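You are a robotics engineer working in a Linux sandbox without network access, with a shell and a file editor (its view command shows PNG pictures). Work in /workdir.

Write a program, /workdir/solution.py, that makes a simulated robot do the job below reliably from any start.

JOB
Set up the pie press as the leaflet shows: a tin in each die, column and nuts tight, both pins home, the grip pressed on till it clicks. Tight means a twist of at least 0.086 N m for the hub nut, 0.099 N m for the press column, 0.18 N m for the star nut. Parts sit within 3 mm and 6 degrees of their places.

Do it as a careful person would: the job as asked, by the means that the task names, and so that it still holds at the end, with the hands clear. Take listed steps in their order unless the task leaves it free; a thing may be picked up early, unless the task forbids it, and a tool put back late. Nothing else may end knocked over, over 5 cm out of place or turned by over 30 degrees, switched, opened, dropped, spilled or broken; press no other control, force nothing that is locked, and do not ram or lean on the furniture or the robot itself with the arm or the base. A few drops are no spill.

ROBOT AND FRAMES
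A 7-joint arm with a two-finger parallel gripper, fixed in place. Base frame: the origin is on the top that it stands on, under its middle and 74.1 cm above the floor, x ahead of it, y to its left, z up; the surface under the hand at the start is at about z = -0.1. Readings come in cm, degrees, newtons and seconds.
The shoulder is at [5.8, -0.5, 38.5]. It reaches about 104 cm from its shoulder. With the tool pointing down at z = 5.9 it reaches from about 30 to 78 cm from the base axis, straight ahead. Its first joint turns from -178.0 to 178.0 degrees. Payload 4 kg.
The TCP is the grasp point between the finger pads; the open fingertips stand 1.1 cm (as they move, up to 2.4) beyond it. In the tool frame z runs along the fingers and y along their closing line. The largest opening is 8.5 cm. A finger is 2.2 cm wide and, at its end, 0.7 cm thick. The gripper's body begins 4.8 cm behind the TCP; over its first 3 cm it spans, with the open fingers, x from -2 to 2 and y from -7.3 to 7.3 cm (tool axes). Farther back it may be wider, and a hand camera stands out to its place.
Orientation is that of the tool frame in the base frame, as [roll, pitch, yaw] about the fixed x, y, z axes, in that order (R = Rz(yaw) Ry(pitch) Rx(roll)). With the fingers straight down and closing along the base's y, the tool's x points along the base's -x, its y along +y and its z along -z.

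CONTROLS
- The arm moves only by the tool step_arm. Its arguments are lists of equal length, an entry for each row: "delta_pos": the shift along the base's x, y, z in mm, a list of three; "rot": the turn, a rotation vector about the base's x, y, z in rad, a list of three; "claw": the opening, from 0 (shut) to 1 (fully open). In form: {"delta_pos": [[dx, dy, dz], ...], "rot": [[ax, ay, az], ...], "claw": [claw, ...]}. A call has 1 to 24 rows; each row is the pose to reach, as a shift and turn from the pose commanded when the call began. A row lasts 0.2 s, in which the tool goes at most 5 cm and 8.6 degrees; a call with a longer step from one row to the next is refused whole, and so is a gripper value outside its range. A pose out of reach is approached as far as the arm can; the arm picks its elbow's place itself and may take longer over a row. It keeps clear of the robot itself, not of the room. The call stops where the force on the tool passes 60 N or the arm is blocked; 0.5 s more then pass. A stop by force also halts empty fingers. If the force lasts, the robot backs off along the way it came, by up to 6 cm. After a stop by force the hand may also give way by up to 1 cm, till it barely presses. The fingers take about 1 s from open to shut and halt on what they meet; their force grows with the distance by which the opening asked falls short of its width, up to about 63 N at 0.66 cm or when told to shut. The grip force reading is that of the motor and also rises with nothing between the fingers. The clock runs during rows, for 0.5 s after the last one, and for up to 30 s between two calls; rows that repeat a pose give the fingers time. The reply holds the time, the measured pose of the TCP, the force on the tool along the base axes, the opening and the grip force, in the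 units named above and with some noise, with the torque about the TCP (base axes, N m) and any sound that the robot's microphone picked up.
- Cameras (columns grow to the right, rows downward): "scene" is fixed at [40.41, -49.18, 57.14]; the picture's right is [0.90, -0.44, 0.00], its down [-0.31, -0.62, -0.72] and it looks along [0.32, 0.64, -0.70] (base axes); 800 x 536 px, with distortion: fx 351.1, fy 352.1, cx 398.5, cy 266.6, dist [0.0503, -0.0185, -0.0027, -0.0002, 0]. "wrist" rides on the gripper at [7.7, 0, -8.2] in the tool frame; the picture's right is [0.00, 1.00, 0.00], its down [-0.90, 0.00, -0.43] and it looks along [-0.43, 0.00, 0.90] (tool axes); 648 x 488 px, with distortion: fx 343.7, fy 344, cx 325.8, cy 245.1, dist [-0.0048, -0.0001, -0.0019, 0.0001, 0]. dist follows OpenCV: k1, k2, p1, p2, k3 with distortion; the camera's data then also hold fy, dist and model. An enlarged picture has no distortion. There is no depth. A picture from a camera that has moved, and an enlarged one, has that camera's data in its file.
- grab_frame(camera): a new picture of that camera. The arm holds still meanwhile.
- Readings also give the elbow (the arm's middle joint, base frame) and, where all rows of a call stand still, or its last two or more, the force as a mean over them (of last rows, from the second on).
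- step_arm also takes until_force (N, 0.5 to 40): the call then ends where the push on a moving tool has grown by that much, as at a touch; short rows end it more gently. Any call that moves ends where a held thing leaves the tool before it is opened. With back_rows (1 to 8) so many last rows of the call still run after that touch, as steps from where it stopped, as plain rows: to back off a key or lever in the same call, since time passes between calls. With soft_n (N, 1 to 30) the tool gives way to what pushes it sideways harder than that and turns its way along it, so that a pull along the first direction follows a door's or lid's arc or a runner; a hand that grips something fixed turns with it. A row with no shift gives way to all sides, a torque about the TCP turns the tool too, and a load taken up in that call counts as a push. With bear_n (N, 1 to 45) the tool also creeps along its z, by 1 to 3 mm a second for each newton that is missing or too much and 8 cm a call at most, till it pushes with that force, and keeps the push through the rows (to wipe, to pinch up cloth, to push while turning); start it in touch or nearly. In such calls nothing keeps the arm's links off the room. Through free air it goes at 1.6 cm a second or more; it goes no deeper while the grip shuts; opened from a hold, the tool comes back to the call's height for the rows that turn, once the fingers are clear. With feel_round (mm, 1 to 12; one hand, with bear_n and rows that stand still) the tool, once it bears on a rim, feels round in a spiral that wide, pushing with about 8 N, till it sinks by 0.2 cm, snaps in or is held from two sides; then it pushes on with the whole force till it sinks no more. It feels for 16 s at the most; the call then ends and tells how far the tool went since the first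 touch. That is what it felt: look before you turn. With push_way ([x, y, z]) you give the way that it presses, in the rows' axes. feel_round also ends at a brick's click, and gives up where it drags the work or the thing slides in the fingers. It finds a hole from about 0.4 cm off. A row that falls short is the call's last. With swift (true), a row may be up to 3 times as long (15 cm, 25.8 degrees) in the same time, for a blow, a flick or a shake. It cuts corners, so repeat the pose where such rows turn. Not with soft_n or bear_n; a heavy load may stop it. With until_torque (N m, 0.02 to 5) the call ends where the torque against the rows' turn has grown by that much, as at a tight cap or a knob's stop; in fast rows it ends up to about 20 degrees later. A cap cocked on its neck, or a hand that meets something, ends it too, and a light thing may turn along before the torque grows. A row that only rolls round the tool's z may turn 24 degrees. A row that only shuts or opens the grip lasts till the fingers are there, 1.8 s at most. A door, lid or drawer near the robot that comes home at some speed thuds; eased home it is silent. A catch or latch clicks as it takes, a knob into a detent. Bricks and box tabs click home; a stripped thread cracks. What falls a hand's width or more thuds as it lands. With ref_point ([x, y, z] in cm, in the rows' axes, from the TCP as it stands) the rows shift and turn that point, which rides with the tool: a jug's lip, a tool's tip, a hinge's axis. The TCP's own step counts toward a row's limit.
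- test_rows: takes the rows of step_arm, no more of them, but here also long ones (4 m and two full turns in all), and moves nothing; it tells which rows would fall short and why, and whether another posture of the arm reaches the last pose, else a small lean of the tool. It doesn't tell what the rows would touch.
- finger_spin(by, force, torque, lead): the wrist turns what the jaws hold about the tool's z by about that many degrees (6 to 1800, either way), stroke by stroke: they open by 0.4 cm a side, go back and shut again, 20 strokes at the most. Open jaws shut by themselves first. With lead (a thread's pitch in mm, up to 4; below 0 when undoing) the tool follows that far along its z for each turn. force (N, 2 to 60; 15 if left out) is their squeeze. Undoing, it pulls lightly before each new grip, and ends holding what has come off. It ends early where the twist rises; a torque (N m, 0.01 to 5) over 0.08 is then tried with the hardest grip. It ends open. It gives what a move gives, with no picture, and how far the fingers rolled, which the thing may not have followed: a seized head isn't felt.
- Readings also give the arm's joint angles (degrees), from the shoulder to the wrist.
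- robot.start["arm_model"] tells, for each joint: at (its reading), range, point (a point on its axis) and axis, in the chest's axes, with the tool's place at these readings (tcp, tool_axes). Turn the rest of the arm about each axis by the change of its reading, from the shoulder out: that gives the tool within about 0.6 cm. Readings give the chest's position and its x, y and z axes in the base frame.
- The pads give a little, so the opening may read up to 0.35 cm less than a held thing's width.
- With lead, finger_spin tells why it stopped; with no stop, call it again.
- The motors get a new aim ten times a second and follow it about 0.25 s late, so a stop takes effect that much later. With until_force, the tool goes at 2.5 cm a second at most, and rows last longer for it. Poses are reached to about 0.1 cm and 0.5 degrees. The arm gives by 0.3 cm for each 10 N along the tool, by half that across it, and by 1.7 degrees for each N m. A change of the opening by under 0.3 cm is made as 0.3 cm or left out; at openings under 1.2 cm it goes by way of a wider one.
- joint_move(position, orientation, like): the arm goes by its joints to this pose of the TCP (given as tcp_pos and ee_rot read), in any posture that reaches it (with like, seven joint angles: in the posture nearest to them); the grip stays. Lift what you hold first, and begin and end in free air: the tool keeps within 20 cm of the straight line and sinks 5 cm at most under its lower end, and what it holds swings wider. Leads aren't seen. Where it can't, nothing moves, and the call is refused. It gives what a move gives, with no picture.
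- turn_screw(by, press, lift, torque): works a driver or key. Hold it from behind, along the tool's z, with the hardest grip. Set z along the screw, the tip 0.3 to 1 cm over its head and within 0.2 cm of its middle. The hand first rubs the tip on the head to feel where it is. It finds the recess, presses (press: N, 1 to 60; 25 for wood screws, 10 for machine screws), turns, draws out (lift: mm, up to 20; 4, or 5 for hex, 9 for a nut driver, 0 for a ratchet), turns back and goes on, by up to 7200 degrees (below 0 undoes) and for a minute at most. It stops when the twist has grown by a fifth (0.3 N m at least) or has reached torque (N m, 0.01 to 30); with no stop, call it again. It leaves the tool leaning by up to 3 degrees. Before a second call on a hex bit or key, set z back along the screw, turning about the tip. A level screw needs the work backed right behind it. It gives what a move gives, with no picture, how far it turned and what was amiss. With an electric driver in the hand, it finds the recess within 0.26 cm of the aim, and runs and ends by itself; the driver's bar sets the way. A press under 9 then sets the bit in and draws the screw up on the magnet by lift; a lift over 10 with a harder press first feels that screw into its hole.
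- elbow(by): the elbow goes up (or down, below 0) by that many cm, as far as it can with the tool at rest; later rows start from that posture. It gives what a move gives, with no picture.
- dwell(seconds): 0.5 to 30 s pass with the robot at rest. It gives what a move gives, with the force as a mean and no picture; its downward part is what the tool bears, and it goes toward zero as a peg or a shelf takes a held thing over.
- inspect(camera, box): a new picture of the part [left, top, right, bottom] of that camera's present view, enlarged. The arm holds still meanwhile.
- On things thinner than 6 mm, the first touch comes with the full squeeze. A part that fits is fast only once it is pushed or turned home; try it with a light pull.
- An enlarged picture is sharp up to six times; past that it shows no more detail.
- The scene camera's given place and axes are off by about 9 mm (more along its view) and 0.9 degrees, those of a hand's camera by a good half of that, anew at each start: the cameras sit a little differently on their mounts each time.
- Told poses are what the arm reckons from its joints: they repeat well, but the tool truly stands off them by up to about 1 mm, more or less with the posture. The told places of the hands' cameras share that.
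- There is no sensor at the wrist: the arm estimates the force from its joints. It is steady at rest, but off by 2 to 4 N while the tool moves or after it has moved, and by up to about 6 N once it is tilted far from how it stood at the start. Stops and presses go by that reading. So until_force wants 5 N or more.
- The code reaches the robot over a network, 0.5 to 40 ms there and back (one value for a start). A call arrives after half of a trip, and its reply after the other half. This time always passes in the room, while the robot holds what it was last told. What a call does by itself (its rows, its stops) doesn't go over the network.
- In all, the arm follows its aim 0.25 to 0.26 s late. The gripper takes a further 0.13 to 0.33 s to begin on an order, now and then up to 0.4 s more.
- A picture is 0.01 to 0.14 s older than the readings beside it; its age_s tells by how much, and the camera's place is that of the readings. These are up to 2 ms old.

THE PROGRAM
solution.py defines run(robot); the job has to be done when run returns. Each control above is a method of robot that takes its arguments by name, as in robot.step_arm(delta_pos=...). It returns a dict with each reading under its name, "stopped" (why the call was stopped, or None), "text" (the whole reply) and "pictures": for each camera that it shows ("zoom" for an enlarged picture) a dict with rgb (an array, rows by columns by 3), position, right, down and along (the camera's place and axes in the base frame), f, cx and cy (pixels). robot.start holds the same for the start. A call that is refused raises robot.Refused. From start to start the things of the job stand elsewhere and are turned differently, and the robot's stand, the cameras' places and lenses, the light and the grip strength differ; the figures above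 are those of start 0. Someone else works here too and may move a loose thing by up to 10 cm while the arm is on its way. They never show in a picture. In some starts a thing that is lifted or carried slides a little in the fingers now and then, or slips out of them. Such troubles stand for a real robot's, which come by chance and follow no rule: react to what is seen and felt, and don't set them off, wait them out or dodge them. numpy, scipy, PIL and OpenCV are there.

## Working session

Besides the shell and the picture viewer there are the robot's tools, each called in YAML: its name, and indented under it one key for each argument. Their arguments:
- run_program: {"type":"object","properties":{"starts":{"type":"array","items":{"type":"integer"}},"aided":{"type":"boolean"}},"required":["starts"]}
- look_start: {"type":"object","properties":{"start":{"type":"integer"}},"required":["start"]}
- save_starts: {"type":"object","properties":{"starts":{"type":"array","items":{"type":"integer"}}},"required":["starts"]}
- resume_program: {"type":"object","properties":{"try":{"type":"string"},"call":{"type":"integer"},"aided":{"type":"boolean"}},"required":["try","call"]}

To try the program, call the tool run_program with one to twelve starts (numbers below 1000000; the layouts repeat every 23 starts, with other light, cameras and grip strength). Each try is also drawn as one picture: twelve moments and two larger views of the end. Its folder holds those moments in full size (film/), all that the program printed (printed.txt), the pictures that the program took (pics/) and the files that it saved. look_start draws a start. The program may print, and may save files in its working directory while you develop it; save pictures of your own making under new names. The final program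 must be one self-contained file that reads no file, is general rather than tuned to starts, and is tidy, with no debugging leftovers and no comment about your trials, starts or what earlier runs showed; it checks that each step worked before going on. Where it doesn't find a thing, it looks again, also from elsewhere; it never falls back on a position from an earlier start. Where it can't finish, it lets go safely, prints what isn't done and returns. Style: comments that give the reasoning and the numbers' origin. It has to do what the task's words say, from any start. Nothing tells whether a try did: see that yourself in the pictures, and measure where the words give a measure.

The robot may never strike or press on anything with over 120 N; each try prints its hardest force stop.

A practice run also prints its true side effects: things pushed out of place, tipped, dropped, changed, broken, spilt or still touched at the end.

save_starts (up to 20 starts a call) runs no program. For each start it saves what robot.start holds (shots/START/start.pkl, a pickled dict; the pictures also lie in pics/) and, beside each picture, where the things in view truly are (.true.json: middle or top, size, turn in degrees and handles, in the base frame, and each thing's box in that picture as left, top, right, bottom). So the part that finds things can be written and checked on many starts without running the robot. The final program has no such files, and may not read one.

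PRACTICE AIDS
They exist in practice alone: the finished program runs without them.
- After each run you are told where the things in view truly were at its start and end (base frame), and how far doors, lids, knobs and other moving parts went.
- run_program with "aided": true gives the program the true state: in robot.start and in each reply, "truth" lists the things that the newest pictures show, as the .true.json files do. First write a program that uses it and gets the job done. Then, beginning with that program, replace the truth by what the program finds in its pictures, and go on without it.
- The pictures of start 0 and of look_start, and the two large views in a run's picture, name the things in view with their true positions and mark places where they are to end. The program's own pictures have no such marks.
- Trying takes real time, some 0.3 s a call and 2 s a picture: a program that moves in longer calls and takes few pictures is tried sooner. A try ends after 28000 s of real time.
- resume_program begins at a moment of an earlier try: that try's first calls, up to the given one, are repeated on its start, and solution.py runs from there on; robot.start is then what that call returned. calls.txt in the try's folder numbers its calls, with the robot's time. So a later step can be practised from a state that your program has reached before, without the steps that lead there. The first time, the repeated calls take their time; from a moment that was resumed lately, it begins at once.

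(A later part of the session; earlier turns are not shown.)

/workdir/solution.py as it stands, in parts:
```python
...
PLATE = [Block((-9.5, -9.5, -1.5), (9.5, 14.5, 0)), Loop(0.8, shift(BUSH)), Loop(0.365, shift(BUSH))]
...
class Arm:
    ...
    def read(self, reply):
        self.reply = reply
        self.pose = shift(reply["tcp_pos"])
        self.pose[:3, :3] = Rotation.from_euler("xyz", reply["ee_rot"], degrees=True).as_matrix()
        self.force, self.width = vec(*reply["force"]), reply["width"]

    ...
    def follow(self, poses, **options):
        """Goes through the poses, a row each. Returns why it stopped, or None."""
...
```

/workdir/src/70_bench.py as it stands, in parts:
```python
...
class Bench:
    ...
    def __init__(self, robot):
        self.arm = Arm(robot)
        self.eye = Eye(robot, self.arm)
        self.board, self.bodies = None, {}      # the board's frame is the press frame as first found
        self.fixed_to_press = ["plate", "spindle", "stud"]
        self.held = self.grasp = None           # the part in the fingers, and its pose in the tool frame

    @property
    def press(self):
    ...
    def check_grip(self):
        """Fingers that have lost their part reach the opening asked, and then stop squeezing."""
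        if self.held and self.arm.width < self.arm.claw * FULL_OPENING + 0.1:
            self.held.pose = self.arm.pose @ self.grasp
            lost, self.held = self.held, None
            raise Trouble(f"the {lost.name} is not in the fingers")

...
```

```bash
        marks = np.array([np.r_[part.middle(pose), 2 * pose[:3, 2]] for pose in poses])
        return [poses[k] for k in best_apart(scores, marks, 5, 1.5)]

    def search(self, part):
        """Finds a part that was moved or has fallen: near where it was at first, then farther out."""
        for reach, distance in ((12, 27), (28, 42)):
            middle = part.middle()
            middle[2] = self.support(middle[None])[0]
            for viewpoint in self.viewpoints(middle, distance):
                self.travel(viewpoint)
                found = [locate(self.eye.look_at(part.points(guess), 1.5), part.shape, guess,
                                self.screens(part, part.middle(guess)), shift(part.middle(guess)),
                                STANDING._replace(turns=grid((0, 0, 3), 3)))
                         for guess in self.guesses(self.eye.picture("wrist"), part, reach)]
                pose, quality = max(found, key=lambda result: result[1], default=(None, 0))
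                if quality > SEEN + CLEARLY:
                    part.pose = pose
                    return
        raise Trouble(f"the {part.name} is not to be found")
E
cat > src/80_job.py <<'E'


# ---------------------------------------------------------------------------
# Handling a part.
# ---------------------------------------------------------------------------

TOUCH = 8.0         # N: clear of the force reading's noise, and well under the 20 that slide the press
NEARLY = 0.25       # a part this near the end of its way has gone in; the job allows 0.3

# Sideways offsets to try when a part stops at a hole's mouth. The chamfers guide it in from
# about 0.1 cm off, so neighbouring tries lie about that far apart.
AROUND = [0 * X] * 2 + [apply(turn(angle * Z), radius * X) for radius, count in ((0.12, 6), (0.24, 10))
                        for angle in np.arange(count) * 360 / count]
ACROSS = [offset * X for offset in (0, -0.05, 0.05, 0, -0.1, 0.1, -0.05, 0.05, -0.15, 0.15, -0.1, 0.1, -0.2, 0.2)]


class Fitter(Bench):
    """Picks parts up, pushes them into their places and lets them go."""

    hold = None     # how the held part is pinched

    def pick(self, part, goal, straight=False):
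        """Takes a part so that it can be left at the goal. Returns the goal, turned to suit the hold."""
        for _ in range(4):
            plan = self.room(part).best_hold(part, goal, straight)
            if plan is None:
                self.restand(part)
            elif self.take(part, *plan[:2]):
                return plan[2]
        raise Trouble(f"the {part.name} can't be taken as it lies")

    def take(self, part, hold, tool):
        """Pinches and lifts a part. If it is not where it was, finds it instead and returns False."""
        arm = self.arm
        near = part.cloud[np.hypot(*(part.cloud - hold.point)[:, :2].T) < 3]
        clear = fingertip(hold.width) - apply(inv(tool), near)[:, 2].min()      # fingertips just off the part
        expected = part.pose
        arm.open_to(hold.width + TAKING_GAP)
        self.travel(expected @ tool @ shift(-(clear + 2) * Z))
        if shoulder_load(arm.pose, part.mass) > 0.95 and arm.reply["elbow"][2] > SHOULDER[2] + 5:
            # With the elbow out to the side, the joint along the upper arm bears part of the load.
            arm.call("elbow", by=SHOULDER[2] - arm.reply["elbow"][2])
            arm.glide(expected @ tool @ shift(-(clear + 2) * Z))
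        if not self.sight(part):
            self.search(part)
        if abs(part.points() - part.points(expected)).max() > 1.0:
            return False
        arm.glide(part.pose @ tool @ shift(-(clear + 0.3) * Z))
        arm.move(part.pose @ tool, pace=0.4, until_force=1.5 * TOUCH)
        if norm(place(arm.pose) - place(part.pose @ tool)) > NEARLY:
            raise Trouble(f"the fingers met something on the way to the {part.name}")
        arm.open_to(hold.width - part.squeeze)
        grasp = inv(arm.pose) @ part.pose
        self.held, self.hold = part, hold
        self.grasp = shift(-apply(grasp, hold.point)[1] * Y) @ grasp
        self.check_grip()
        self.lift()
        return True

    def lift(self):
        """Raises the held part off its peg. At full stretch the arm may lack the strength; then it
        draws the part toward itself as it rises."""
        height = self.arm.pose[2, 3]
        self.arm.slide(3.2 * Z, pace=1.0)
        self.check_grip()
        if self.arm.pose[2, 3] < height + 2 and shoulder_load(self.arm.pose, self.held.mass) > 0.95:
            self.arm.slide(6 * unit((SHOULDER - place(self.arm.pose)) * (X + Y)), pace=0.5, until_force=2 * TOUCH)
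        self.look_in_hand()

    def look_in_hand(self):
        """Measures how the part sits in the fingers, where it may have slid."""
        self.check_grip()
        pose, frame = self.arm.pose @ self.grasp, self.arm.pose.copy()
        frame[:3, 3] = apply(pose, self.hold.point)
        found = self.measure(self.held, pose, frame, GRIPPED, SLIPPED)
        if found is None:
            raise Trouble(f"the {self.held.name} does not show in the fingers")
        self.grasp = inv(self.arm.pose) @ found

    def bring(self, pose):
        """Carries the held part to a pose, and sees how it is held there."""
        self.travel(pose @ inv(self.grasp))
        self.look_in_hand()

    def short_of(self, goal):
        return apply(inv(goal), place(self.arm.pose @ self.grasp))[2]

    def push(self, goal, force=TOUCH):
        """Moves the held part to a pose, or as far as it goes with a force. A stop takes a quarter
        of a second, so the rows are as short as one call allows, down to 1.5 mm."""
        tool = goal @ inv(self.grasp)
        self.arm.move(tool, pace=max(0.15, norm(place(tool) - place(self.arm.aim)) / 23), until_force=force)
        self.check_grip()

    def insert(self, goal, depth, beyond=0.3, offsets=AROUND):
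        """Pushes the held part `depth` along the goal's -z, aiming `beyond` the goal so that it
        seats. If it stops short, it is drawn back and tried a little to the side. Returns the goal
        as it was reached."""
        for offset in offsets:
            aim = goal @ shift(offset)
            self.arm.glide(aim @ shift((depth + 0.25) * Z) @ inv(self.grasp), pace=1.5)
            self.push(aim @ shift(-beyond * Z))
            self.look_in_hand()
            if self.short_of(aim) < NEARLY:
                return aim
            self.arm.slide(max(0.3, depth + 0.25 - self.short_of(aim)) * goal[:3, 2], pace=1.0)
        raise Trouble(f"the {self.held.name} does not go in")

    def release(self, pose):
        """Leaves the held part, which should come to rest at the pose, and backs off far enough to see it."""
        self.held.pose, self.held = pose, None
        self.arm.open_to(max(self.arm.width, self.hold.width + LEAVING_GAP))
        self.arm.glide(self.arm.aim @ shift(-(self.hold.bite + 4.5) * Z), pace=1.5)

    def set_down(self, pose):
        """Sets the held part down from above, outside the press."""
        self.travel(shift(3 * Z) @ pose @ inv(self.grasp))
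        self.push(shift(-0.1 * Z) @ pose)
        self.release(pose)

    def restand(self, part):
        """Stands a part upright on a free spot in easy reach, where it can be taken afresh."""
        room = self.room(part)
        spots = [self.board @ shift(x, y, BOARD) for x in range(-32, 33, 4) for y in range(-10, 11, 4)]
        spots = [spot for spot in spots if 38 < norm((place(spot) - SHOULDER)[:2]) < 74
                 and room.gaps(shift(Z) @ spot, [part.box], 1.0).min() > 0.9]
        for spot in sorted(spots, key=lambda spot: norm(place(spot) - part.middle()))[:6]:
            plan = room.best_hold(part, spot)
            if plan:
                if self.take(part, *plan[:2]):
                    self.set_down(plan[2])
                return
        raise Trouble(f"the fingers can't get at the {part.name}")

    def let_go(self):
        """Frees the hand after trouble: a held part goes back to where it was taken from."""
        if self.held:
            self.set_down(self.held.pose)
        elif self.hold:
            self.arm.open_to(max(self.arm.width, self.hold.width + LEAVING_GAP))
            self.arm.move(self.arm.aim @ shift(-6 * Z), pace=1.5)


# ---------------------------------------------------------------------------
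# The leaflet's steps. Seats are given in the press frame; their heights are
# the sums of the sizes of the parts beneath.
# ---------------------------------------------------------------------------

ON_STUD = shift(COLUMN_Y * Y)
# Dies are taken from near to far. The farthest needs a flat hand, so it gets the side toward the robot.
STATIONS = [shift(DIE_RING * way) for way in (Y, -X, -Y, X)]


class Assembly(Fitter):

    def steps(self):
        """Each part in the leaflet's order, with what fits it. The twists asked are about twice the
        job's, since the wrist's torque is only an estimate; the leads are those of M10 and M8."""
        yield "column", partial(self.screw_on, seat=ON_STUD, stud=1.42, lead=1.5, torque=0.2, guides=["plate"])
        # The column's top and the plate keep the fingers from taking sleeve and washer all the way.
        yield "sleeve", partial(self.put, seat=ON_STUD @ shift(0.8 * Z), depth=13.8, guides=["column"], drop=1.9)
        yield "washer", partial(self.put, seat=np.eye(4), depth=5.06, guides=["spindle"], drop=0.5)
        yield "turntable", partial(self.put, seat=shift(0.3 * Z), depth=4.76, guides=["plate"])
        yield "hub nut", partial(self.screw_on, seat=shift(3.87 * Z), stud=1.2, lead=1.25, torque=0.18,
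                                 guides=["spindle", "turntable"])
        yield "index pin", self.fit_index_pin
        for k, station in enumerate(STATIONS, 1):
            yield f"die {k}", partial(self.put, seat=station @ shift(0.5 * Z), depth=0.8, guides=["turntable"])
        for k, station in enumerate(STATIONS, 1):
            yield f"tin {k}", partial(self.put, seat=station @ shift(1.68 * Z), depth=1.5, drop=0.02)
        yield "punch", partial(self.put, seat=STATIONS[0] @ shift(1.76 * Z), depth=2.1, drop=0.02)
        yield "head", partial(self.put, seat=ON_STUD @ shift(7.0 * Z), depth=7.6)
        yield "lever", self.fit_lever
        yield "star nut", partial(self.screw_on, seat=ON_STUD @ shift(13.4 * Z), stud=1.2, lead=1.25, torque=0.32,
                                  guides=["column"])
        yield "pivot pin", self.fit_pivot_pin
        yield "grip", self.fit_grip

    def mount(self, name, fit):
        """Fits a part; after trouble it frees the hand, looks the press over and tries again."""
        for tries_left in reversed(range(5)):
            try:
                fit(self.bodies[name])
                self.fixed_to_press.append(name)
                return
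            except Trouble as trouble:
                if not tries_left:
                    raise
                print(f"Trying the {name} again: {trouble}.")
            with suppress(Trouble):
                self.let_go()
            if self.held:
                raise Trouble(f"the {name} can't be put down")
            self.find_press_again()

    def offer(self, goal, depth, guides):
        """Brings the held part to 2.5 cm before its hole. The arm's error changes with its posture,
        so the guides, the bodies round the hole, are measured from there. Returns the goal corrected."""
        self.bring(goal @ shift((depth + 2.5) * Z))
        if not guides:
            return goal
        mouth = apply(goal, depth * Z)
        view = self.eye.look_at([mouth], max(3.0, self.held.box.high[0] + 0.5))
        terms = [(view, body.shape, self.screens(body, mouth), lambda x, body=body: (view.pose, shift(x) @ body.pose))
                 for body in map(self.bodies.get, guides)]
        return shift(fit_edges(terms, np.zeros(3), (0.08, 0.08, 0.03), (0.08, 0.04, 0.02))) @ goal

    def confirm(self, part, likely=SEATED):
        """Checks in a picture that a part sits at the pose where it was left."""
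        seat = part.pose
        if not self.sight(part, likely):
            raise Trouble(f"the {part.name} does not show in its place")
        if norm(part.middle() - part.middle(seat)) > NEARLY or norm(swing(seat[:3, 2], part.pose[:3, 2])) > 5:
            raise Trouble(f"the {part.name} sits askew")

    def put(self, part, seat, depth, guides=(), drop=0.0):
        """Lowers a part over or into others; with a `drop`, it is let go that far above its seat."""
        goal = self.pick(part, self.press @ seat @ shift(drop * Z))
        goal = self.offer(goal, depth - drop, guides)
        self.insert(goal, depth - drop, beyond=0.0 if drop else 0.3)
        self.release(goal @ shift(-drop * Z))
        self.confirm(part)

    def screw_on(self, part, seat, stud, lead, torque, guides):
        """Sets a part on a stud of that length and turns it till it is tight."""
        thread = 0.68       # how far above its seat a part rests on the thread's start
        goal = self.pick(part, self.press @ seat @ shift(thread * Z), straight=True)
        goal = self.offer(goal, stud - thread, guides)
        # The fingers turn about the tool's z; a part off that axis would wrench at the stud.
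        if norm(place(self.grasp)[:2]) > 0.2 or norm(swing(-Z, self.grasp[:3, 2])) > 2.5:
            raise Trouble(f"the {part.name} has slid off the middle of the fingers")
        self.insert(goal, stud - thread)
        for _ in range(5):      # a call gives two to three turns, and the threads are six long
            reply = self.arm.call("finger_spin", by=1800, lead=lead, torque=torque)
            if reply["stopped"]:
                break
        self.release(goal @ shift(-thread * Z))
        try:
            self.confirm(part, SEATED._replace(turns=grid((0, 0, part.repeat / 2), 3), spread=SEATED.spread[:5] + (30,)))
        finally:
            self.arm.unwind()
        if "torque asked" not in (reply["stopped"] or ""):
            raise Trouble(f"the {part.name} did not come tight ({reply['stopped']})")

    def fit_index_pin(self, pin):
        """The pin goes through the turntable into the plate. If the turntable has turned, the pin
        is first put into it alone and draws it round."""
        goal = self.pick(pin, self.press @ shift(BUSH - 1.1 * Z))
        turntable = self.bodies["turntable"]
        self.bring(goal @ shift(4.9 * Z))
        self.sight(turntable, Leeway((0.03, 0.03, 0, 0, 0, 20), (0, 0, 0), 0.2, grid((0, 0, 45), 2)))
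        offset = min((apply(turntable.pose @ turn(90 * k * Z), BUSH) - place(goal) for k in range(4)), key=norm)
        offset[2] = 0
        if norm(offset) > 0.12:
            self.insert(shift(offset) @ goal @ shift(1.5 * Z), 0.9, beyond=0.0)
            self.push(goal @ shift(1.5 * Z))
            self.arm.slide(2 * Z, pace=1.0)
            turntable.pose = self.press @ shift(0.3 * Z)
        goal = self.offer(goal, 2.4, ["turntable"])
        self.insert(goal, 2.4)
        self.release(goal)
        self.confirm(pin)

    def fit_lever(self, lever):
        """The slot is hardly wider than the lever. The lever goes in 0.3 cm clear of the slot's back,
        so that only the sideways fit matters, and is then slid back till the cross holes meet."""
        goal = self.pick(lever, self.bodies["head"].pose @ shift(PIVOT - 0.05 * Z))
        ahead = self.offer(goal @ shift(-0.3 * Y), 1.65, [])
        self.push(self.insert(ahead, 1.65, beyond=-0.1, offsets=ACROSS) @ shift(0, 0.3, 0.05))
        self.release(goal)
        self.confirm(lever)
        if abs(apply(inv(goal), place(lever.pose))[1]) > 0.15:      # what the pin's point can still draw in
            raise Trouble("the lever's hole is not in line with the head's")

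    def fit_pivot_pin(self, pin):
        goal = self.pick(pin, self.bodies["head"].pose @ shift(PIVOT + (1.09 - 3.2) * X) @ Z_TO_X)
        goal = self.offer(goal, 3.2, ["head"])
        self.insert(goal, 3.2, beyond=0.15)
        self.release(goal)
        self.confirm(pin, SEATED._replace(spread=(0.08, 0.08, 0.05, 2, 2, 2)))

    def fit_grip(self, grip):
        """The lever has side play, so its tang is measured first. The grip is pushed harder only
        once it is on the tang, and is let go only after the click."""
        lever = self.bodies["lever"]
        self.arm.open_to(4.0)
        self.travel(self.eye.viewpoint(lever.middle(), 17, heading(self.press[:3, 1]), 0))
        if not self.sight(lever, SEATED._replace(turns=grid((0, 0, 4), 2))):
            raise Trouble("the lever does not show in its place")
        goal = self.pick(grip, level(lever.pose) @ shift(-5.2 * Y) @ Z_TO_FRONT)
        goal = self.offer(goal, 2.4, ["lever"])
        self.arm.sounds = ""
        reached = self.insert(goal @ shift(1.2 * Z), 1.2, beyond=0.0) @ shift(-1.2 * Z)
        for force in (12, 18, 26, 36, 48):
            # The arm gives by 0.15 cm for each 10 N, so the aim has to lie that much deeper.
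            self.push(reached @ shift(-(0.1 + 0.015 * force) * Z), force)
            if self.arm.sounds:
                self.release(goal)
                self.confirm(grip, SEATED._replace(spread=(0.15, 0.15, 0.1, 1, 1, 2)))
                return
        self.arm.slide(4 * goal[:3, 2], pace=0.5)
        raise Trouble("the grip did not click")


def run(robot):
    job = Assembly(robot)
    try:
        job.survey()
        for name, fit in job.steps():
            job.mount(name, fit)
        job.travel(REST)
        print("The pie press is set up.")
    except (Trouble, robot.Refused) as trouble:
        missing = [name for name, _ in job.steps() if name not in job.fixed_to_press]
        print(f"Stopped: {trouble}. Not fitted: {', '.join(missing) or 'nothing'}.")
        with suppress(Trouble, robot.Refused):
            job.let_go()
E
sed -i 's/^from collections import namedtuple$/from collections import namedtuple\nfrom contextlib import suppress\nfrom functools import partial/' src/10_base.py
cat > dev/tail.py <<'E'

# ======================= development tail (not part of the final program) =======================
import copy,pickle,time,functools,os,traceback
np.set_printoptions(precision=2,suppress=True,linewidth=250)
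log=functools.partial(print,file=open('log.txt','w',buffering=1))
J=[None]; NP=[0]; T0=time.time(); DEPTH=[0]
def six(P): return np.r_[place(P),turn_between(np.eye(4),P)]
def name_of(shape): return next((k.lower() for k,v in globals().items() if v is shape and k.isupper()),'?')
def dump(view,tag,items):
    NP[0]+=1; im=np.uint8(view.image)
    for (sh,P,oth),col in zip(items,[(255,0,255),(0,255,0),(0,255,255)]*9):
        p,n,w=view.outline(sh,P,oth,8)
        for q in view.pixels(apply(inv(view.pose)@P,p)): cv2.circle(im,(int(q[0]*8),int(q[1]*8)),9,col,-1,cv2.LINE_AA,3)
    v=copy.copy(view); v.image=cv2.imencode('.jpg',np.uint8(v.image),[cv2.IMWRITE_JPEG_QUALITY,97,cv2.IMWRITE_JPEG_SAMPLING_FACTOR,cv2.IMWRITE_JPEG_SAMPLING_FACTOR_444])[1]; v.smooth=v.maps=None; v.hand=(J[0].arm.width,v.hand[1])
    tag=f'{NP[0]:03d}_{tag.replace(" ","")}'
    pickle.dump((v.__dict__,[P for _,P,_ in items],state()),open(f'v{tag}.pkl','wb')); cv2.imwrite(f'o{tag}.jpg',im[...,::-1],[cv2.IMWRITE_JPEG_QUALITY,80])
    return NP[0]
def state():
    j=J[0]
    return dict(board=j.board,mount=j.eye.mount,on_tool=j.eye.on_tool,poses={n:b.pose for n,b in j.bodies.items()},fixed=list(j.fixed_to_press),held=j.held and j.held.name,grasp=j.grasp,tool=j.arm.pose)
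def truth(part,pose):
    j=J[0]; c=part.middle(pose); key=part.name.rstrip(' 1234')
    t=[t for t in j.arm.robot.truth if t['name'].endswith(key)]
    if not t: return ''
    t=min(t,key=lambda t:norm(t['centre']-c)); return f"T{(t['centre']-c)@j.board[:3,:3]} tilt {t['tilt']} yaw {t['yaw']}"
SKIP=('t','force','width','grasp_force','mean force','torque','text','truth','pictures','tcp_pos','ee_rot','elbow','chest position','chest axes','joint angles',"joints allow a turn about the tool's z of",'arm_model','stops so far')
class Spy:
    def __init__(s,robot):
        s.r=robot; s.start=robot.start; s.Refused=robot.Refused; s.last={}; s.n=FIRST; s.truth=[]; s.note(robot.start,'start',{})
    def note(s,r,name,k):
        odd={k:(v[:130] if isinstance(v,str) else v) for k,v in r.items() if v is not None and k not in SKIP and not k.startswith('stopped in') and 'times; it has' not in k}
        if 'until_force' in k and 'changed' in str(r['stopped']): odd.pop('stopped')
        if odd or name in('joint_move','elbow'): log('  !call',s.n,name,odd,r.get('joint angles'),r.get('elbow'))
        if r.get('pictures'): s.truth=r.get('truth',[])
        j=J[0]
        for t in r.get('truth',[]) if r.get('pictures') else []:
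            old=s.last.setdefault(t['name'],[]); c=vec(*t['centre'])
            if j and j.bodies and old and min(norm(c-o) for o in old)>.4 and min(norm(c-(b.middle(j.arm.pose@j.grasp) if b is j.held else b.middle())) for b in j.bodies.values() if t['name'].endswith(b.name.rstrip(' 1234')) or b.name=='plate')>.4:
                log('  !moved',s.n,t['name'],apply(inv(j.board),c),t['tilt'],t['yaw'])
            old.append(c)
    def __getattr__(s,name):
        def f(**k):
            r=getattr(s.r,name)(**k); s.n+=1; s.note(r,name,k); return r
        return f
def wrap_method(cls,name):
    def deco(g):
        f=getattr(cls,name); setattr(cls,name,lambda s,*a,**k:g(lambda:f(s,*a,**k),s,*a,**k))
    return deco
LOC=[]; _locate=locate
def locate(view,shape,pose,others,frame,leeway):
    P,q=_locate(view,shape,pose,others,frame,leeway); LOC.append((view,shape,P,others,q,six(inv(frame)@P@inv(pose)@frame))); del LOC[:-12]; return P,q
@wrap_method(Bench,'measure')
def _(f,s,part,pose,frame,likely,*a):
    del LOC[:]; P=f(); tag='h' if part is s.held else 's'
    n=dump(LOC[0][0],tag+part.name,[l[1:4] for l in LOC]+[(part.shape,pose,LOC[0][3])]*(P is None))
    wide=P is None or P is not LOC[0][2]
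    log(f' {tag}{n}',part.name,[round(l[4],2) for l in LOC],LOC[0][5],*(['WIDE' if P is not None else 'NONE',LOC[-1][5]] if wide else []),truth(part,pose if P is None else P)); return P
@wrap_method(Bench,'survey')
def _(f,s):
    f(); log('survey',[round(l[4],2) for l in LOC],six(s.board),six(s.eye.mount))
@wrap_method(Bench,'search')
def _(f,s,part):
    log('SEARCH',part.name,'call',s.arm.robot.n); del LOC[:]
    try: f()
    finally:
        for l in LOC: log('  cand',dump(l[0],'q'+part.name,[l[1:4]]),round(l[4],2),apply(inv(s.board),part.middle(l[2])),l[2][2,2].round(2),truth(part,l[2]))
@wrap_method(Bench,'guesses')
def _(f,s,view,part,*a):
    g=f(); dump(view,'g'+part.name,[(part.shape,P,[]) for P in g]); return g
@wrap_method(Bench,'find_press_again')
def _(f,s):
    f(); log('press again',round(LOC[-1][4],2),LOC[-1][5])
@wrap_method(Fitter,'take')
def _(f,s,part,hold,tool):
    l,t=lean_and_twist(part.pose@tool); log('take',part.name,'hold',part.holds.index(hold),'lean',round(norm(l)),'twist',round(t),'load',round(shoulder_load(part.pose@tool,part.mass),2),'call',s.arm.robot.n); return f()
@wrap_method(Fitter,'lift')
def _(f,s):
    r=s.arm.reply; log(' gripped',r['width'],r['grasp_force'],r['force'],np.int32(r['joint angles'])); f()
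@wrap_method(Fitter,'push')
def _(f,s,goal,*a):
    f0=vec(*s.arm.reply['force']); out=f(); r=s.arm.reply; log(' push',*a,apply(inv(goal),place(s.arm.pose@s.grasp)),'STOP' if r['stopped'] else '','dF',(r['force']-f0)@goal[:3,:3],r['width'],r['grasp_force'],'call',s.arm.robot.n); return out
@wrap_method(Assembly,'offer')
def _(f,s,goal,*a):
    g=f(); log(' offer',apply(inv(goal),place(g)),np.int32(s.arm.reply['joint angles'])); return g
@wrap_method(Fitter,'let_go')
def _(f,s):
    log('LET GO call',s.arm.robot.n); return f()
class Enough(Exception): pass
@wrap_method(Assembly,'mount')
def _(f,s,name,fit):
    if name in s.fixed_to_press: return
    f(); save(name)
    if name==UNTIL: raise Enough()
def save(tag):
    j=J[0]; j.arm.follow([j.arm.aim]); tag=tag.replace(' ','')
    log('=== state',tag,'call',j.arm.robot.n,'t',j.arm.reply['t'],'real',round(time.time()-T0))
    pickle.dump((state(),{c:dict(p,rgb=p['rgb'].shape) for c,p in j.arm.robot.start['pictures'].items()}),open(f'state_{tag}.pkl','wb'))
def restore(j,st):
    j.board,j.eye.mount,j.eye.on_tool,j.fixed_to_press=st['board'],st['mount'],st['on_tool'],list(st['fixed']); j.bodies=lay_out(j.board)
    for n,p in st['poses'].items():
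        if n in j.bodies: j.bodies[n].pose=p
_print=print
def print(*a): _print(*a); log('PRINT',*a)
_run=run; _init=Bench.__init__
def __init(s,robot): _init(s,robot); J[0]=s
Bench.__init__=__init
def run(robot):
    robot=Spy(robot)
    if RESUME:
        st,pics=pickle.load(open(RESUME,'rb')); robot.start['pictures']={c:dict(p,rgb=np.zeros(p['rgb'],np.uint8)) for c,p in pics.items()}
        Bench.survey=lambda s:(restore(s,st),globals().get('prepare',lambda j:0)(s))
    else:
        sv=Bench.survey; Bench.survey=lambda s:(sv(s),save('survey'),globals().get('prepare',lambda j:0)(s))
    try: _run(robot)
    except Enough: pass
    except Exception: log(traceback.format_exc()); raise
    log('END real',round(time.time()-T0))
E
cat > dev/b.sh <<'E'
#!/bin/bash
# b.sh [UNTIL] [RUN STATE] ; env X=extra python file.  Builds solution.py with the dev tail; prints the call to resume from.
cd /workdir; R=None; F=0
if [ -n "$2" ]; then d=$(ls -d runs/$2*|head -1); R="'/workdir/$d/state_$3.pkl'"; F=$(grep "=== state $3 " $d/log.txt | awk '{print $5}'); echo resume $d call $F; grep "=== state $3 " $d/log.txt; awk -v f=$F '$1>=f-1&&$1<=f+1' $d/calls.txt; fi
(cat src/*.py dev/tail.py; echo "RESUME=$R; FIRST=$F; UNTIL='${1:-end}'"; [ -n "$X" ] && cat $X) > solution.py
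python3 -m py_compile solution.py
E
chmod +x dev/b.sh
cat > dev/lib.py <<'E'
import glob,pickle,json,sys,os,time
os.chdir('/workdir/tmp')
exec(''.join(open(f).read() for f in sorted(glob.glob('/workdir/src/*.py'))))
np.set_printoptions(precision=2,suppress=True,linewidth=200)
def six(P): return np.r_[place(P),turn_between(np.eye(4),P)]
def press_of(k):
    t=json.load(open(f'/workdir/shots/{k}/pics/000_scene.true.json'))['things']
    g={x['name']:vec(*x['centre']) for x in t}
    a,b=g['turntable'],g['press punch']; yaw=heading(b-a)-heading(vec(71.5,-1.5))
    return shift(b[0],b[1],b[2]-4.8-BOARD)@turn(yaw*Z)@shift(-39,-4,0)
class Fake:
    def __init__(s,k=1): s.start=pickle.load(open(f'/workdir/shots/{k}/start.pkl','rb'))
def job_of(k):
    j=Assembly(Fake(k)); j.board=press_of(k); j.bodies=lay_out(j.board); return j
def load_view(pattern):
    d,poses,st=pickle.load(open(sorted(glob.glob('/workdir/runs/'+pattern))[0],'rb'))
    v=View.__new__(View); v.__dict__=d; v.image=np.float32(cv2.imdecode(v.image,1)); v.smooth=cv2.GaussianBlur(v.image,(0,0),1.0); v.maps={}
    j=Assembly(Fake()); j.arm.width=v.hand[0]; j.arm.pose=j.arm.aim=st['tool']; v.hand=(hand_shape(v.hand[0]),v.hand[1])
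    j.board,j.eye.mount,j.eye.on_tool,j.fixed_to_press=st['board'],st['mount'],st['on_tool'],list(st['fixed']); j.bodies=lay_out(j.board)
    for n,p in st['poses'].items():
        if n in j.bodies: j.bodies[n].pose=p
    j.held=j.bodies.get(st['held']); j.grasp=st['grasp']; j.eye.look_at=lambda *a:v
    return v,poses,j
def overlay(v,items):
    im=np.uint8(v.image)
    for (sh,P,oth),col in zip(items,[(255,0,255),(0,255,0),(0,255,255)]*9):
        p,n,w=v.outline(sh,P,oth,5)
        for q in v.pixels(apply(inv(v.pose)@P,p)): cv2.circle(im,(int(q[0]*8),int(q[1]*8)),7,col,-1,cv2.LINE_AA,3)
    return im[...,::-1]
E
cat > dev/p1.py <<'E'
exec(open('/workdir/dev/lib.py').read())
class Done(Exception): pass
for k in map(int,sys.argv[1:]):
    j=job_of(k); out=[]; t=time.time()
    mid=apply(j.press,(0,2.5,0)); out.append(str(np.round([reach_margin(j.eye.viewpoint(mid,36,bearing(mid)+y,l)) for y,l in((-45, 18), (-80, -15), (-160, 0), (-200, -25), (-270, 15), (-300, -5))],1)))
    def pick(part,goal,straight=False):
        room=j.room(part); t0=time.time(); p=room.best_hold(part,goal,straight)
        if p:
            h,T,g=p; a,b=lean_and_twist(part.pose@T),lean_and_twist(g@T)
            out.append(f'{part.name}:h{part.holds.index(h)} l{norm(a[0]):.0f}/{norm(b[0]):.0f} t{a[1]:.0f}/{b[1]:.0f} c{room.cost(part.pose@T,(h.width,h.width+1.2),part.mass):.0f}/{room.cost(g@T,(h.width,h.width+.6),part.mass):.0f} {time.time()-t0:.0f}s,'); goal=g
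        else: out.append(part.name+':NONE')
        part.pose=shift({'sleeve':-1.9,'washer':-.5,'column':-.68,'hub nut':-.68,'star nut':-.68}.get(part.name,0)*Z)@goal; raise Done()
    j.pick=pick; j.travel=lambda g:0; j.sight=lambda *a:True; j.arm.open_to=lambda w:0; j.arm.unwind=lambda:0
    for n,f in j.steps():
        try: f(j.bodies[n])
        except Done: pass
    print(k,round(time.time()-t),' '.join(out),flush=True)
E
(OMP_NUM_THREADS=1 python3 dev/p1.py 12 22 & OMP_NUM_THREADS=1 python3 dev/p1.py 7 0; wait); df -h /workdir | tail -1; du -sh runs
```

```text
12 34 [ 4.7  7.1  9.2 15.2  8.5  5.5] column:h0 l0/0 t27/29 c0/0 1s, sleeve:h0 l0/0 t28/39 c0/3 1s, washer:h0 l0/0 t31/29 c0/2 2s, turntable:h0 l55/55 t-3/-21 c10/5 6s, hub nut:h0 l0/0 t37/29 c0/0 2s, index pin:h0 l0/0 t32/43 c0/0 1s, die 1:h0 l10/10 t135/43 c2/1 5s, die 2:h0 l30/30 t2/103 c3/4 5s, die 3:h0 l40/40 t6/-75 c7/6 4s, die 4:h0 l60/60 t-1/-15 c13/7 2s, tin 1:h0 l0/0 t25/14 c0/2 1s, tin 2:h0 l0/0 t26/13 c0/1 1s, tin 3:h0 l0/0 t26/36 c0/1 1s, tin 4:h0 l0/0 t28/6 c0/1 1s, punch:h0 l0/0 t29/34 c0/0 1s, head:h0 l0/0 t24/56 c0/1 0s, lever:h0 l0/0 t39/54 c1/2 0s, star nut:h0 l0/0 t42/29 c0/0 0s, pivot pin:h0 l0/20 t-74/-36 c1/4 0s, grip:h0 l0/0 t30/49 c0/0 0s,
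7 36 [ 4.7  7.4 10.1 12.8  9.3  5.5] column:h0 l0/0 t29/32 c0/0 1s, sleeve:h0 l0/0 t30/42 c0/3 1s, washer:h0 l0/0 t33/31 c0/2 2s, turntable:h0 l55/55 t-1/-20 c8/5 7s, hub nut:h0 l0/0 t28/31 c0/0 2s, index pin:h0 l0/0 t32/44 c0/0 1s, die 1:h0 l10/10 t106/45 c1/1 6s, die 2:h0 l20/20 t3/-36 c2/2 4s, die 3:h0 l35/35 t-3/-74 c6/5 4s, die 4:h0 l55/55 t-0/-13 c10/6 3s, tin 1:h0 l0/0 t25/15 c0/2 1s, tin 2:h0 l0/0 t25/14 c0/1 1s, tin 3:h0 l0/0 t25/37 c0/1 1s, tin 4:h0 l0/0 t26/7 c0/1 1s, punch:h0 l0/0 t28/35 c0/0 1s, head:h0 l0/0 t24/58 c0/1 0s, lever:h0 l0/0 t40/56 c1/2 0s, star nut:NONE pivot pin:h0 l0/20 t-74/-34 c1/4 0s, grip:h0 l0/0 t30/50 c0/0 0s,
0 32 [ 4.7  7.3  9.4 14.6  8.7  5.5] column:h0 l0/0 t29/31 c0/0 1s, sleeve:h0 l0/0 t30/41 c0/3 1s, washer:h0 l0/0 t32/31 c0/2 2s, turntable:h0 l55/55 t-2/-20 c10/5 6s, hub nut:h0 l0/0 t28/31 c0/0 2s, index pin:h0 l0/0 t32/44 c0/0 1s, die 1:h0 l10/10 t126/45 c1/1 5s, die 2:h0 l25/25 t3/-37 c3/3 4s, die 3:h0 l40/40 t-3/-74 c7/6 3s, die 4:h0 l60/60 t-0/-13 c12/7 1s, tin 1:h0 l0/0 t26/15 c0/2 1s, tin 2:h0 l0/0 t27/14 c0/1 1s, tin 3:h0 l0/0 t27/37 c0/1 1s, tin 4:h0 l0/0 t28/7 c0/1 1s, punch:h0 l0/0 t30/35 c0/0 1s, head:h0 l0/0 t26/58 c0/1 0s, lever:h0 l0/0 t40/55 c1/2 0s, star nut:h0 l0/0 t43/31 c1/0 0s, pivot pin:h0 l0/20 t-73/-34 c1/4 0s, grip:h0 l0/0 t31/50 c0/0 0s,
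22 35 [ 4.8  7.4 10.3 12.3  9.5  5.5] column:h0 l0/0 t28/31 c0/0 1s, sleeve:h0 l0/0 t28/41 c0/3 1s, washer:h0 l0/0 t32/30 c0/2 2s, turntable:h0 l55/55 t-2/-20 c7/5 8s, hub nut:h0 l0/0 t28/30 c0/0 2s, index pin:h0 l0/0 t31/43 c0/0 1s, die 1:h0 l10/10 t95/44 c1/1 6s, die 2:h0 l20/20 t13/-37 c2/2 3s, die 3:h0 l35/35 t-4/-75 c5/5 4s, die 4:h0 l55/55 t-1/-14 c9/6 2s, tin 1:h0 l0/0 t24/15 c0/2 1s, tin 2:h0 l0/0 t24/13 c0/1 1s, tin 3:h0 l0/0 t24/36 c0/1 1s, tin 4:h0 l0/0 t25/6 c0/1 1s, punch:h0 l0/0 t26/35 c0/0 1s, head:h0 l0/0 t22/58 c0/1 0s, lever:h0 l0/0 t39/55 c1/2 0s, star nut:NONE pivot pin:h0 l0/20 t-75/-35 c1/4 0s, grip:h0 l0/0 t29/49 c0/0 0s,
/dev/vda        252G  2.5G   79G   4% /
977M	runs
```

```bash
cd /workdir && cat > dev/ed.py <<'E'
def sub(path,*pairs):
    path='/workdir/'+path; s=open(path).read()
    for old,new in zip(pairs[::2],pairs[1::2]):
        assert s.count(old)==1,(s.count(old),old); s=s.replace(old,new)
    open(path,'w').write(s)
def cut(path,a,b,new):
    path='/workdir/'+path; s=open(path).read(); i=s.index(a); k=s.index(b,i) if b else len(s); open(path,'w').write(s[:i]+new+s[k:])
E
python3 - <<'E'
exec(open('/workdir/dev/ed.py').read())
sub('src/70_bench.py','''        if self.held and self.arm.width < self.arm.claw''','''        if self.held and self.arm.width < self.hold.width - 0.3:
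            self.arm.follow([self.arm.aim] * 3)
        if self.held and self.arm.width < self.arm.claw''',
'''        self.held = self.grasp = None           # the part in the fingers, and its pose in the tool frame
''','''        self.held = self.grasp = None           # the part in the fingers, and its pose in the tool frame
        self.hold = None                        # how it is pinched
''')
sub('src/80_job.py','''    hold = None     # how the held part is pinched

''','')
E
dev/b.sh
```

```text
(no output)
```

run_program:
  starts: [7,12]
  aided: true

```text
start 7: the program ran to its end; ended at 899 s after 395 calls; force stops 0; side effects: none; picture: runs/024_start7/film.png
truly, at the start (base frame, cm): thrust washer middle [69.4, -24.5, 2.3], turned 131.0 degrees; turntable middle [78.5, -37.1, 3.9], turned 131.0 degrees; index pin middle [61.6, 9.3, 3.6], turned 131.0 degrees; pie die middle [96.3, -30.1, 2.7], turned 131.0 degrees; pie tin middle [45.1, 28.7, 2.4], turned 131.0 degrees; pie die middle [90.4, -23.3, 2.7], turned 131.0 degrees; pie tin middle [51.0, 22.0, 2.4], turned 131.0 degrees; pie die middle [84.4, -16.6, 2.7], turned 131.0 degrees; pie tin middle [57.0, 15.2, 2.4], turned 131.0 degrees; pie die middle [75.1, -18.1, 2.7], turned 131.0 degrees; pie tin middle [38.7, 23.1, 2.4], turned 131.0 degrees; column sleeve middle [37.0, 0.9, 4.4], turned 131.0 degrees; press punch middle [32.3, 17.5, 6.1], turned 131.0 degrees; press head middle [34.7, 8.9, 4.5], turned 131.0 degrees; press lever middle [50.1, 1.8, 2.8], turned 131.0 degrees; pivot pin middle [45.9, 16.5, 2.9], turned 22.0 degrees
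truly, at the end (base frame, cm): turntable middle [61.1, -9.1, 5.1], turned 133.0 degrees; index pin middle [61.5, -2.1, 4.1], turned 133.0 degrees; pie die middle [57.4, -5.2, 4.8], turned 128.0 degrees; pie tin middle [65.2, -5.4, 5.8], turned 94.0 degrees; pie die middle [65.1, -5.4, 4.8], turned 47.0 degrees; pie tin middle [64.7, -13.1, 5.8], turned 77.0 degrees; pie die middle [64.8, -13.1, 4.8], turned 97.0 degrees; pie tin middle [57.1, -12.7, 5.8], turned 91.0 degrees; pie die middle [57.2, -12.8, 4.8], turned 70.0 degrees; pie tin middle [57.5, -5.0, 5.8], turned 58.0 degrees; column sleeve middle [52.3, -16.9, 7.0], turned 124.0 degrees; press punch middle [28.9, 8.2, 2.8], turned 147.0 degrees; press head middle [34.7, 8.9, 4.5], turned 132.0 degrees; press lever middle [50.1, 1.8, 2.8], turned 131.0 degrees; pivot pin middle [45.8, 16.4, 2.9], turned 43.0 degrees; hub nut middle [61.1, -9.1, 7.9], turned 153.0 degrees
Trying the tin 3 again: the tin 3 is not in the fingers.
Trying the tin 3 again: the tin 3 is not in the fingers.
Trying the tin 4 again: the tin 4 does not show in the fingers.
Trying the punch again: the punch is not in the fingers.
Trying the punch again: the fingers can't get at the punch.
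Trying the punch again: the fingers can't get at the punch.
Trying the punch again: the fingers can't get at the punch.
Stopped: the fingers can't get at the punch. Not fitted: punch, head, lever, star nut, pivot pin, grip.

start 12: the program ran to its end; ended at 1171 s after 438 calls; force stops 0; side effects: none; picture: runs/024_start12/film.png
truly, at the start (base frame, cm): thrust washer middle [72.9, -22.3, 2.2], turned 133.0 degrees; turntable middle [82.3, -34.7, 3.8], turned 133.0 degrees; index pin middle [64.5, 11.3, 3.5], turned 133.0 degrees; pie die middle [99.9, -27.3, 2.6], turned 133.0 degrees; pie tin middle [47.6, 30.5, 2.3], turned 133.0 degrees; pie die middle [93.9, -20.7, 2.6], turned 133.0 degrees; pie tin middle [53.7, 23.8, 2.3], turned 133.0 degrees; pie die middle [87.8, -14.1, 2.6], turned 133.0 degrees; pie tin middle [59.8, 17.2, 2.3], turned 133.0 degrees; pie die middle [78.5, -15.8, 2.6], turned 133.0 degrees; pie tin middle [41.3, 24.7, 2.3], turned 133.0 degrees; column sleeve middle [40.0, 2.5, 4.3], turned 133.0 degrees; press punch middle [35.1, 19.0, 6.0], turned 133.0 degrees; press head middle [37.6, 10.4, 4.4], turned 133.0 degrees; press lever middle [53.1, 3.7, 2.7], turned 133.0 degrees; pivot pin middle [48.6, 18.3, 2.8], turned 23.0 degrees
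truly, at the end (base frame, cm): turntable middle [64.3, -7.1, 5.1], turned 133.0 degrees; index pin middle [64.6, -0.1, 4.0], turned 133.0 degrees; pie die middle [60.7, -3.2, 4.7], turned 131.0 degrees; pie tin middle [68.2, -3.4, 5.7], turned 104.0 degrees; pie die middle [68.3, -3.4, 4.8], turned 66.0 degrees; pie tin middle [67.9, -11.0, 5.7], turned 83.0 degrees; pie die middle [68.0, -11.0, 4.8], turned 96.0 degrees; pie tin middle [60.3, -10.8, 5.7], turned 93.0 degrees; pie die middle [60.4, -10.8, 4.7], turned 46.0 degrees; pie tin middle [60.6, -3.1, 5.7], turned 44.0 degrees; column sleeve middle [55.7, -15.1, 6.9], turned 117.0 degrees; press punch middle [60.4, -10.7, 9.6], turned 93.0 degrees; press head middle [57.9, -13.0, 13.2], turned 132.0 degrees; press lever middle [60.6, -10.5, 15.1], turned 133.0 degrees; pivot pin middle [57.8, -12.5, 15.2], turned -129.0 degrees; hub nut middle [64.4, -7.1, 7.8], turned 142.0 degrees
Trying the tin 4 again: the tin 4 is not in the fingers.
The pie press is set up.
```

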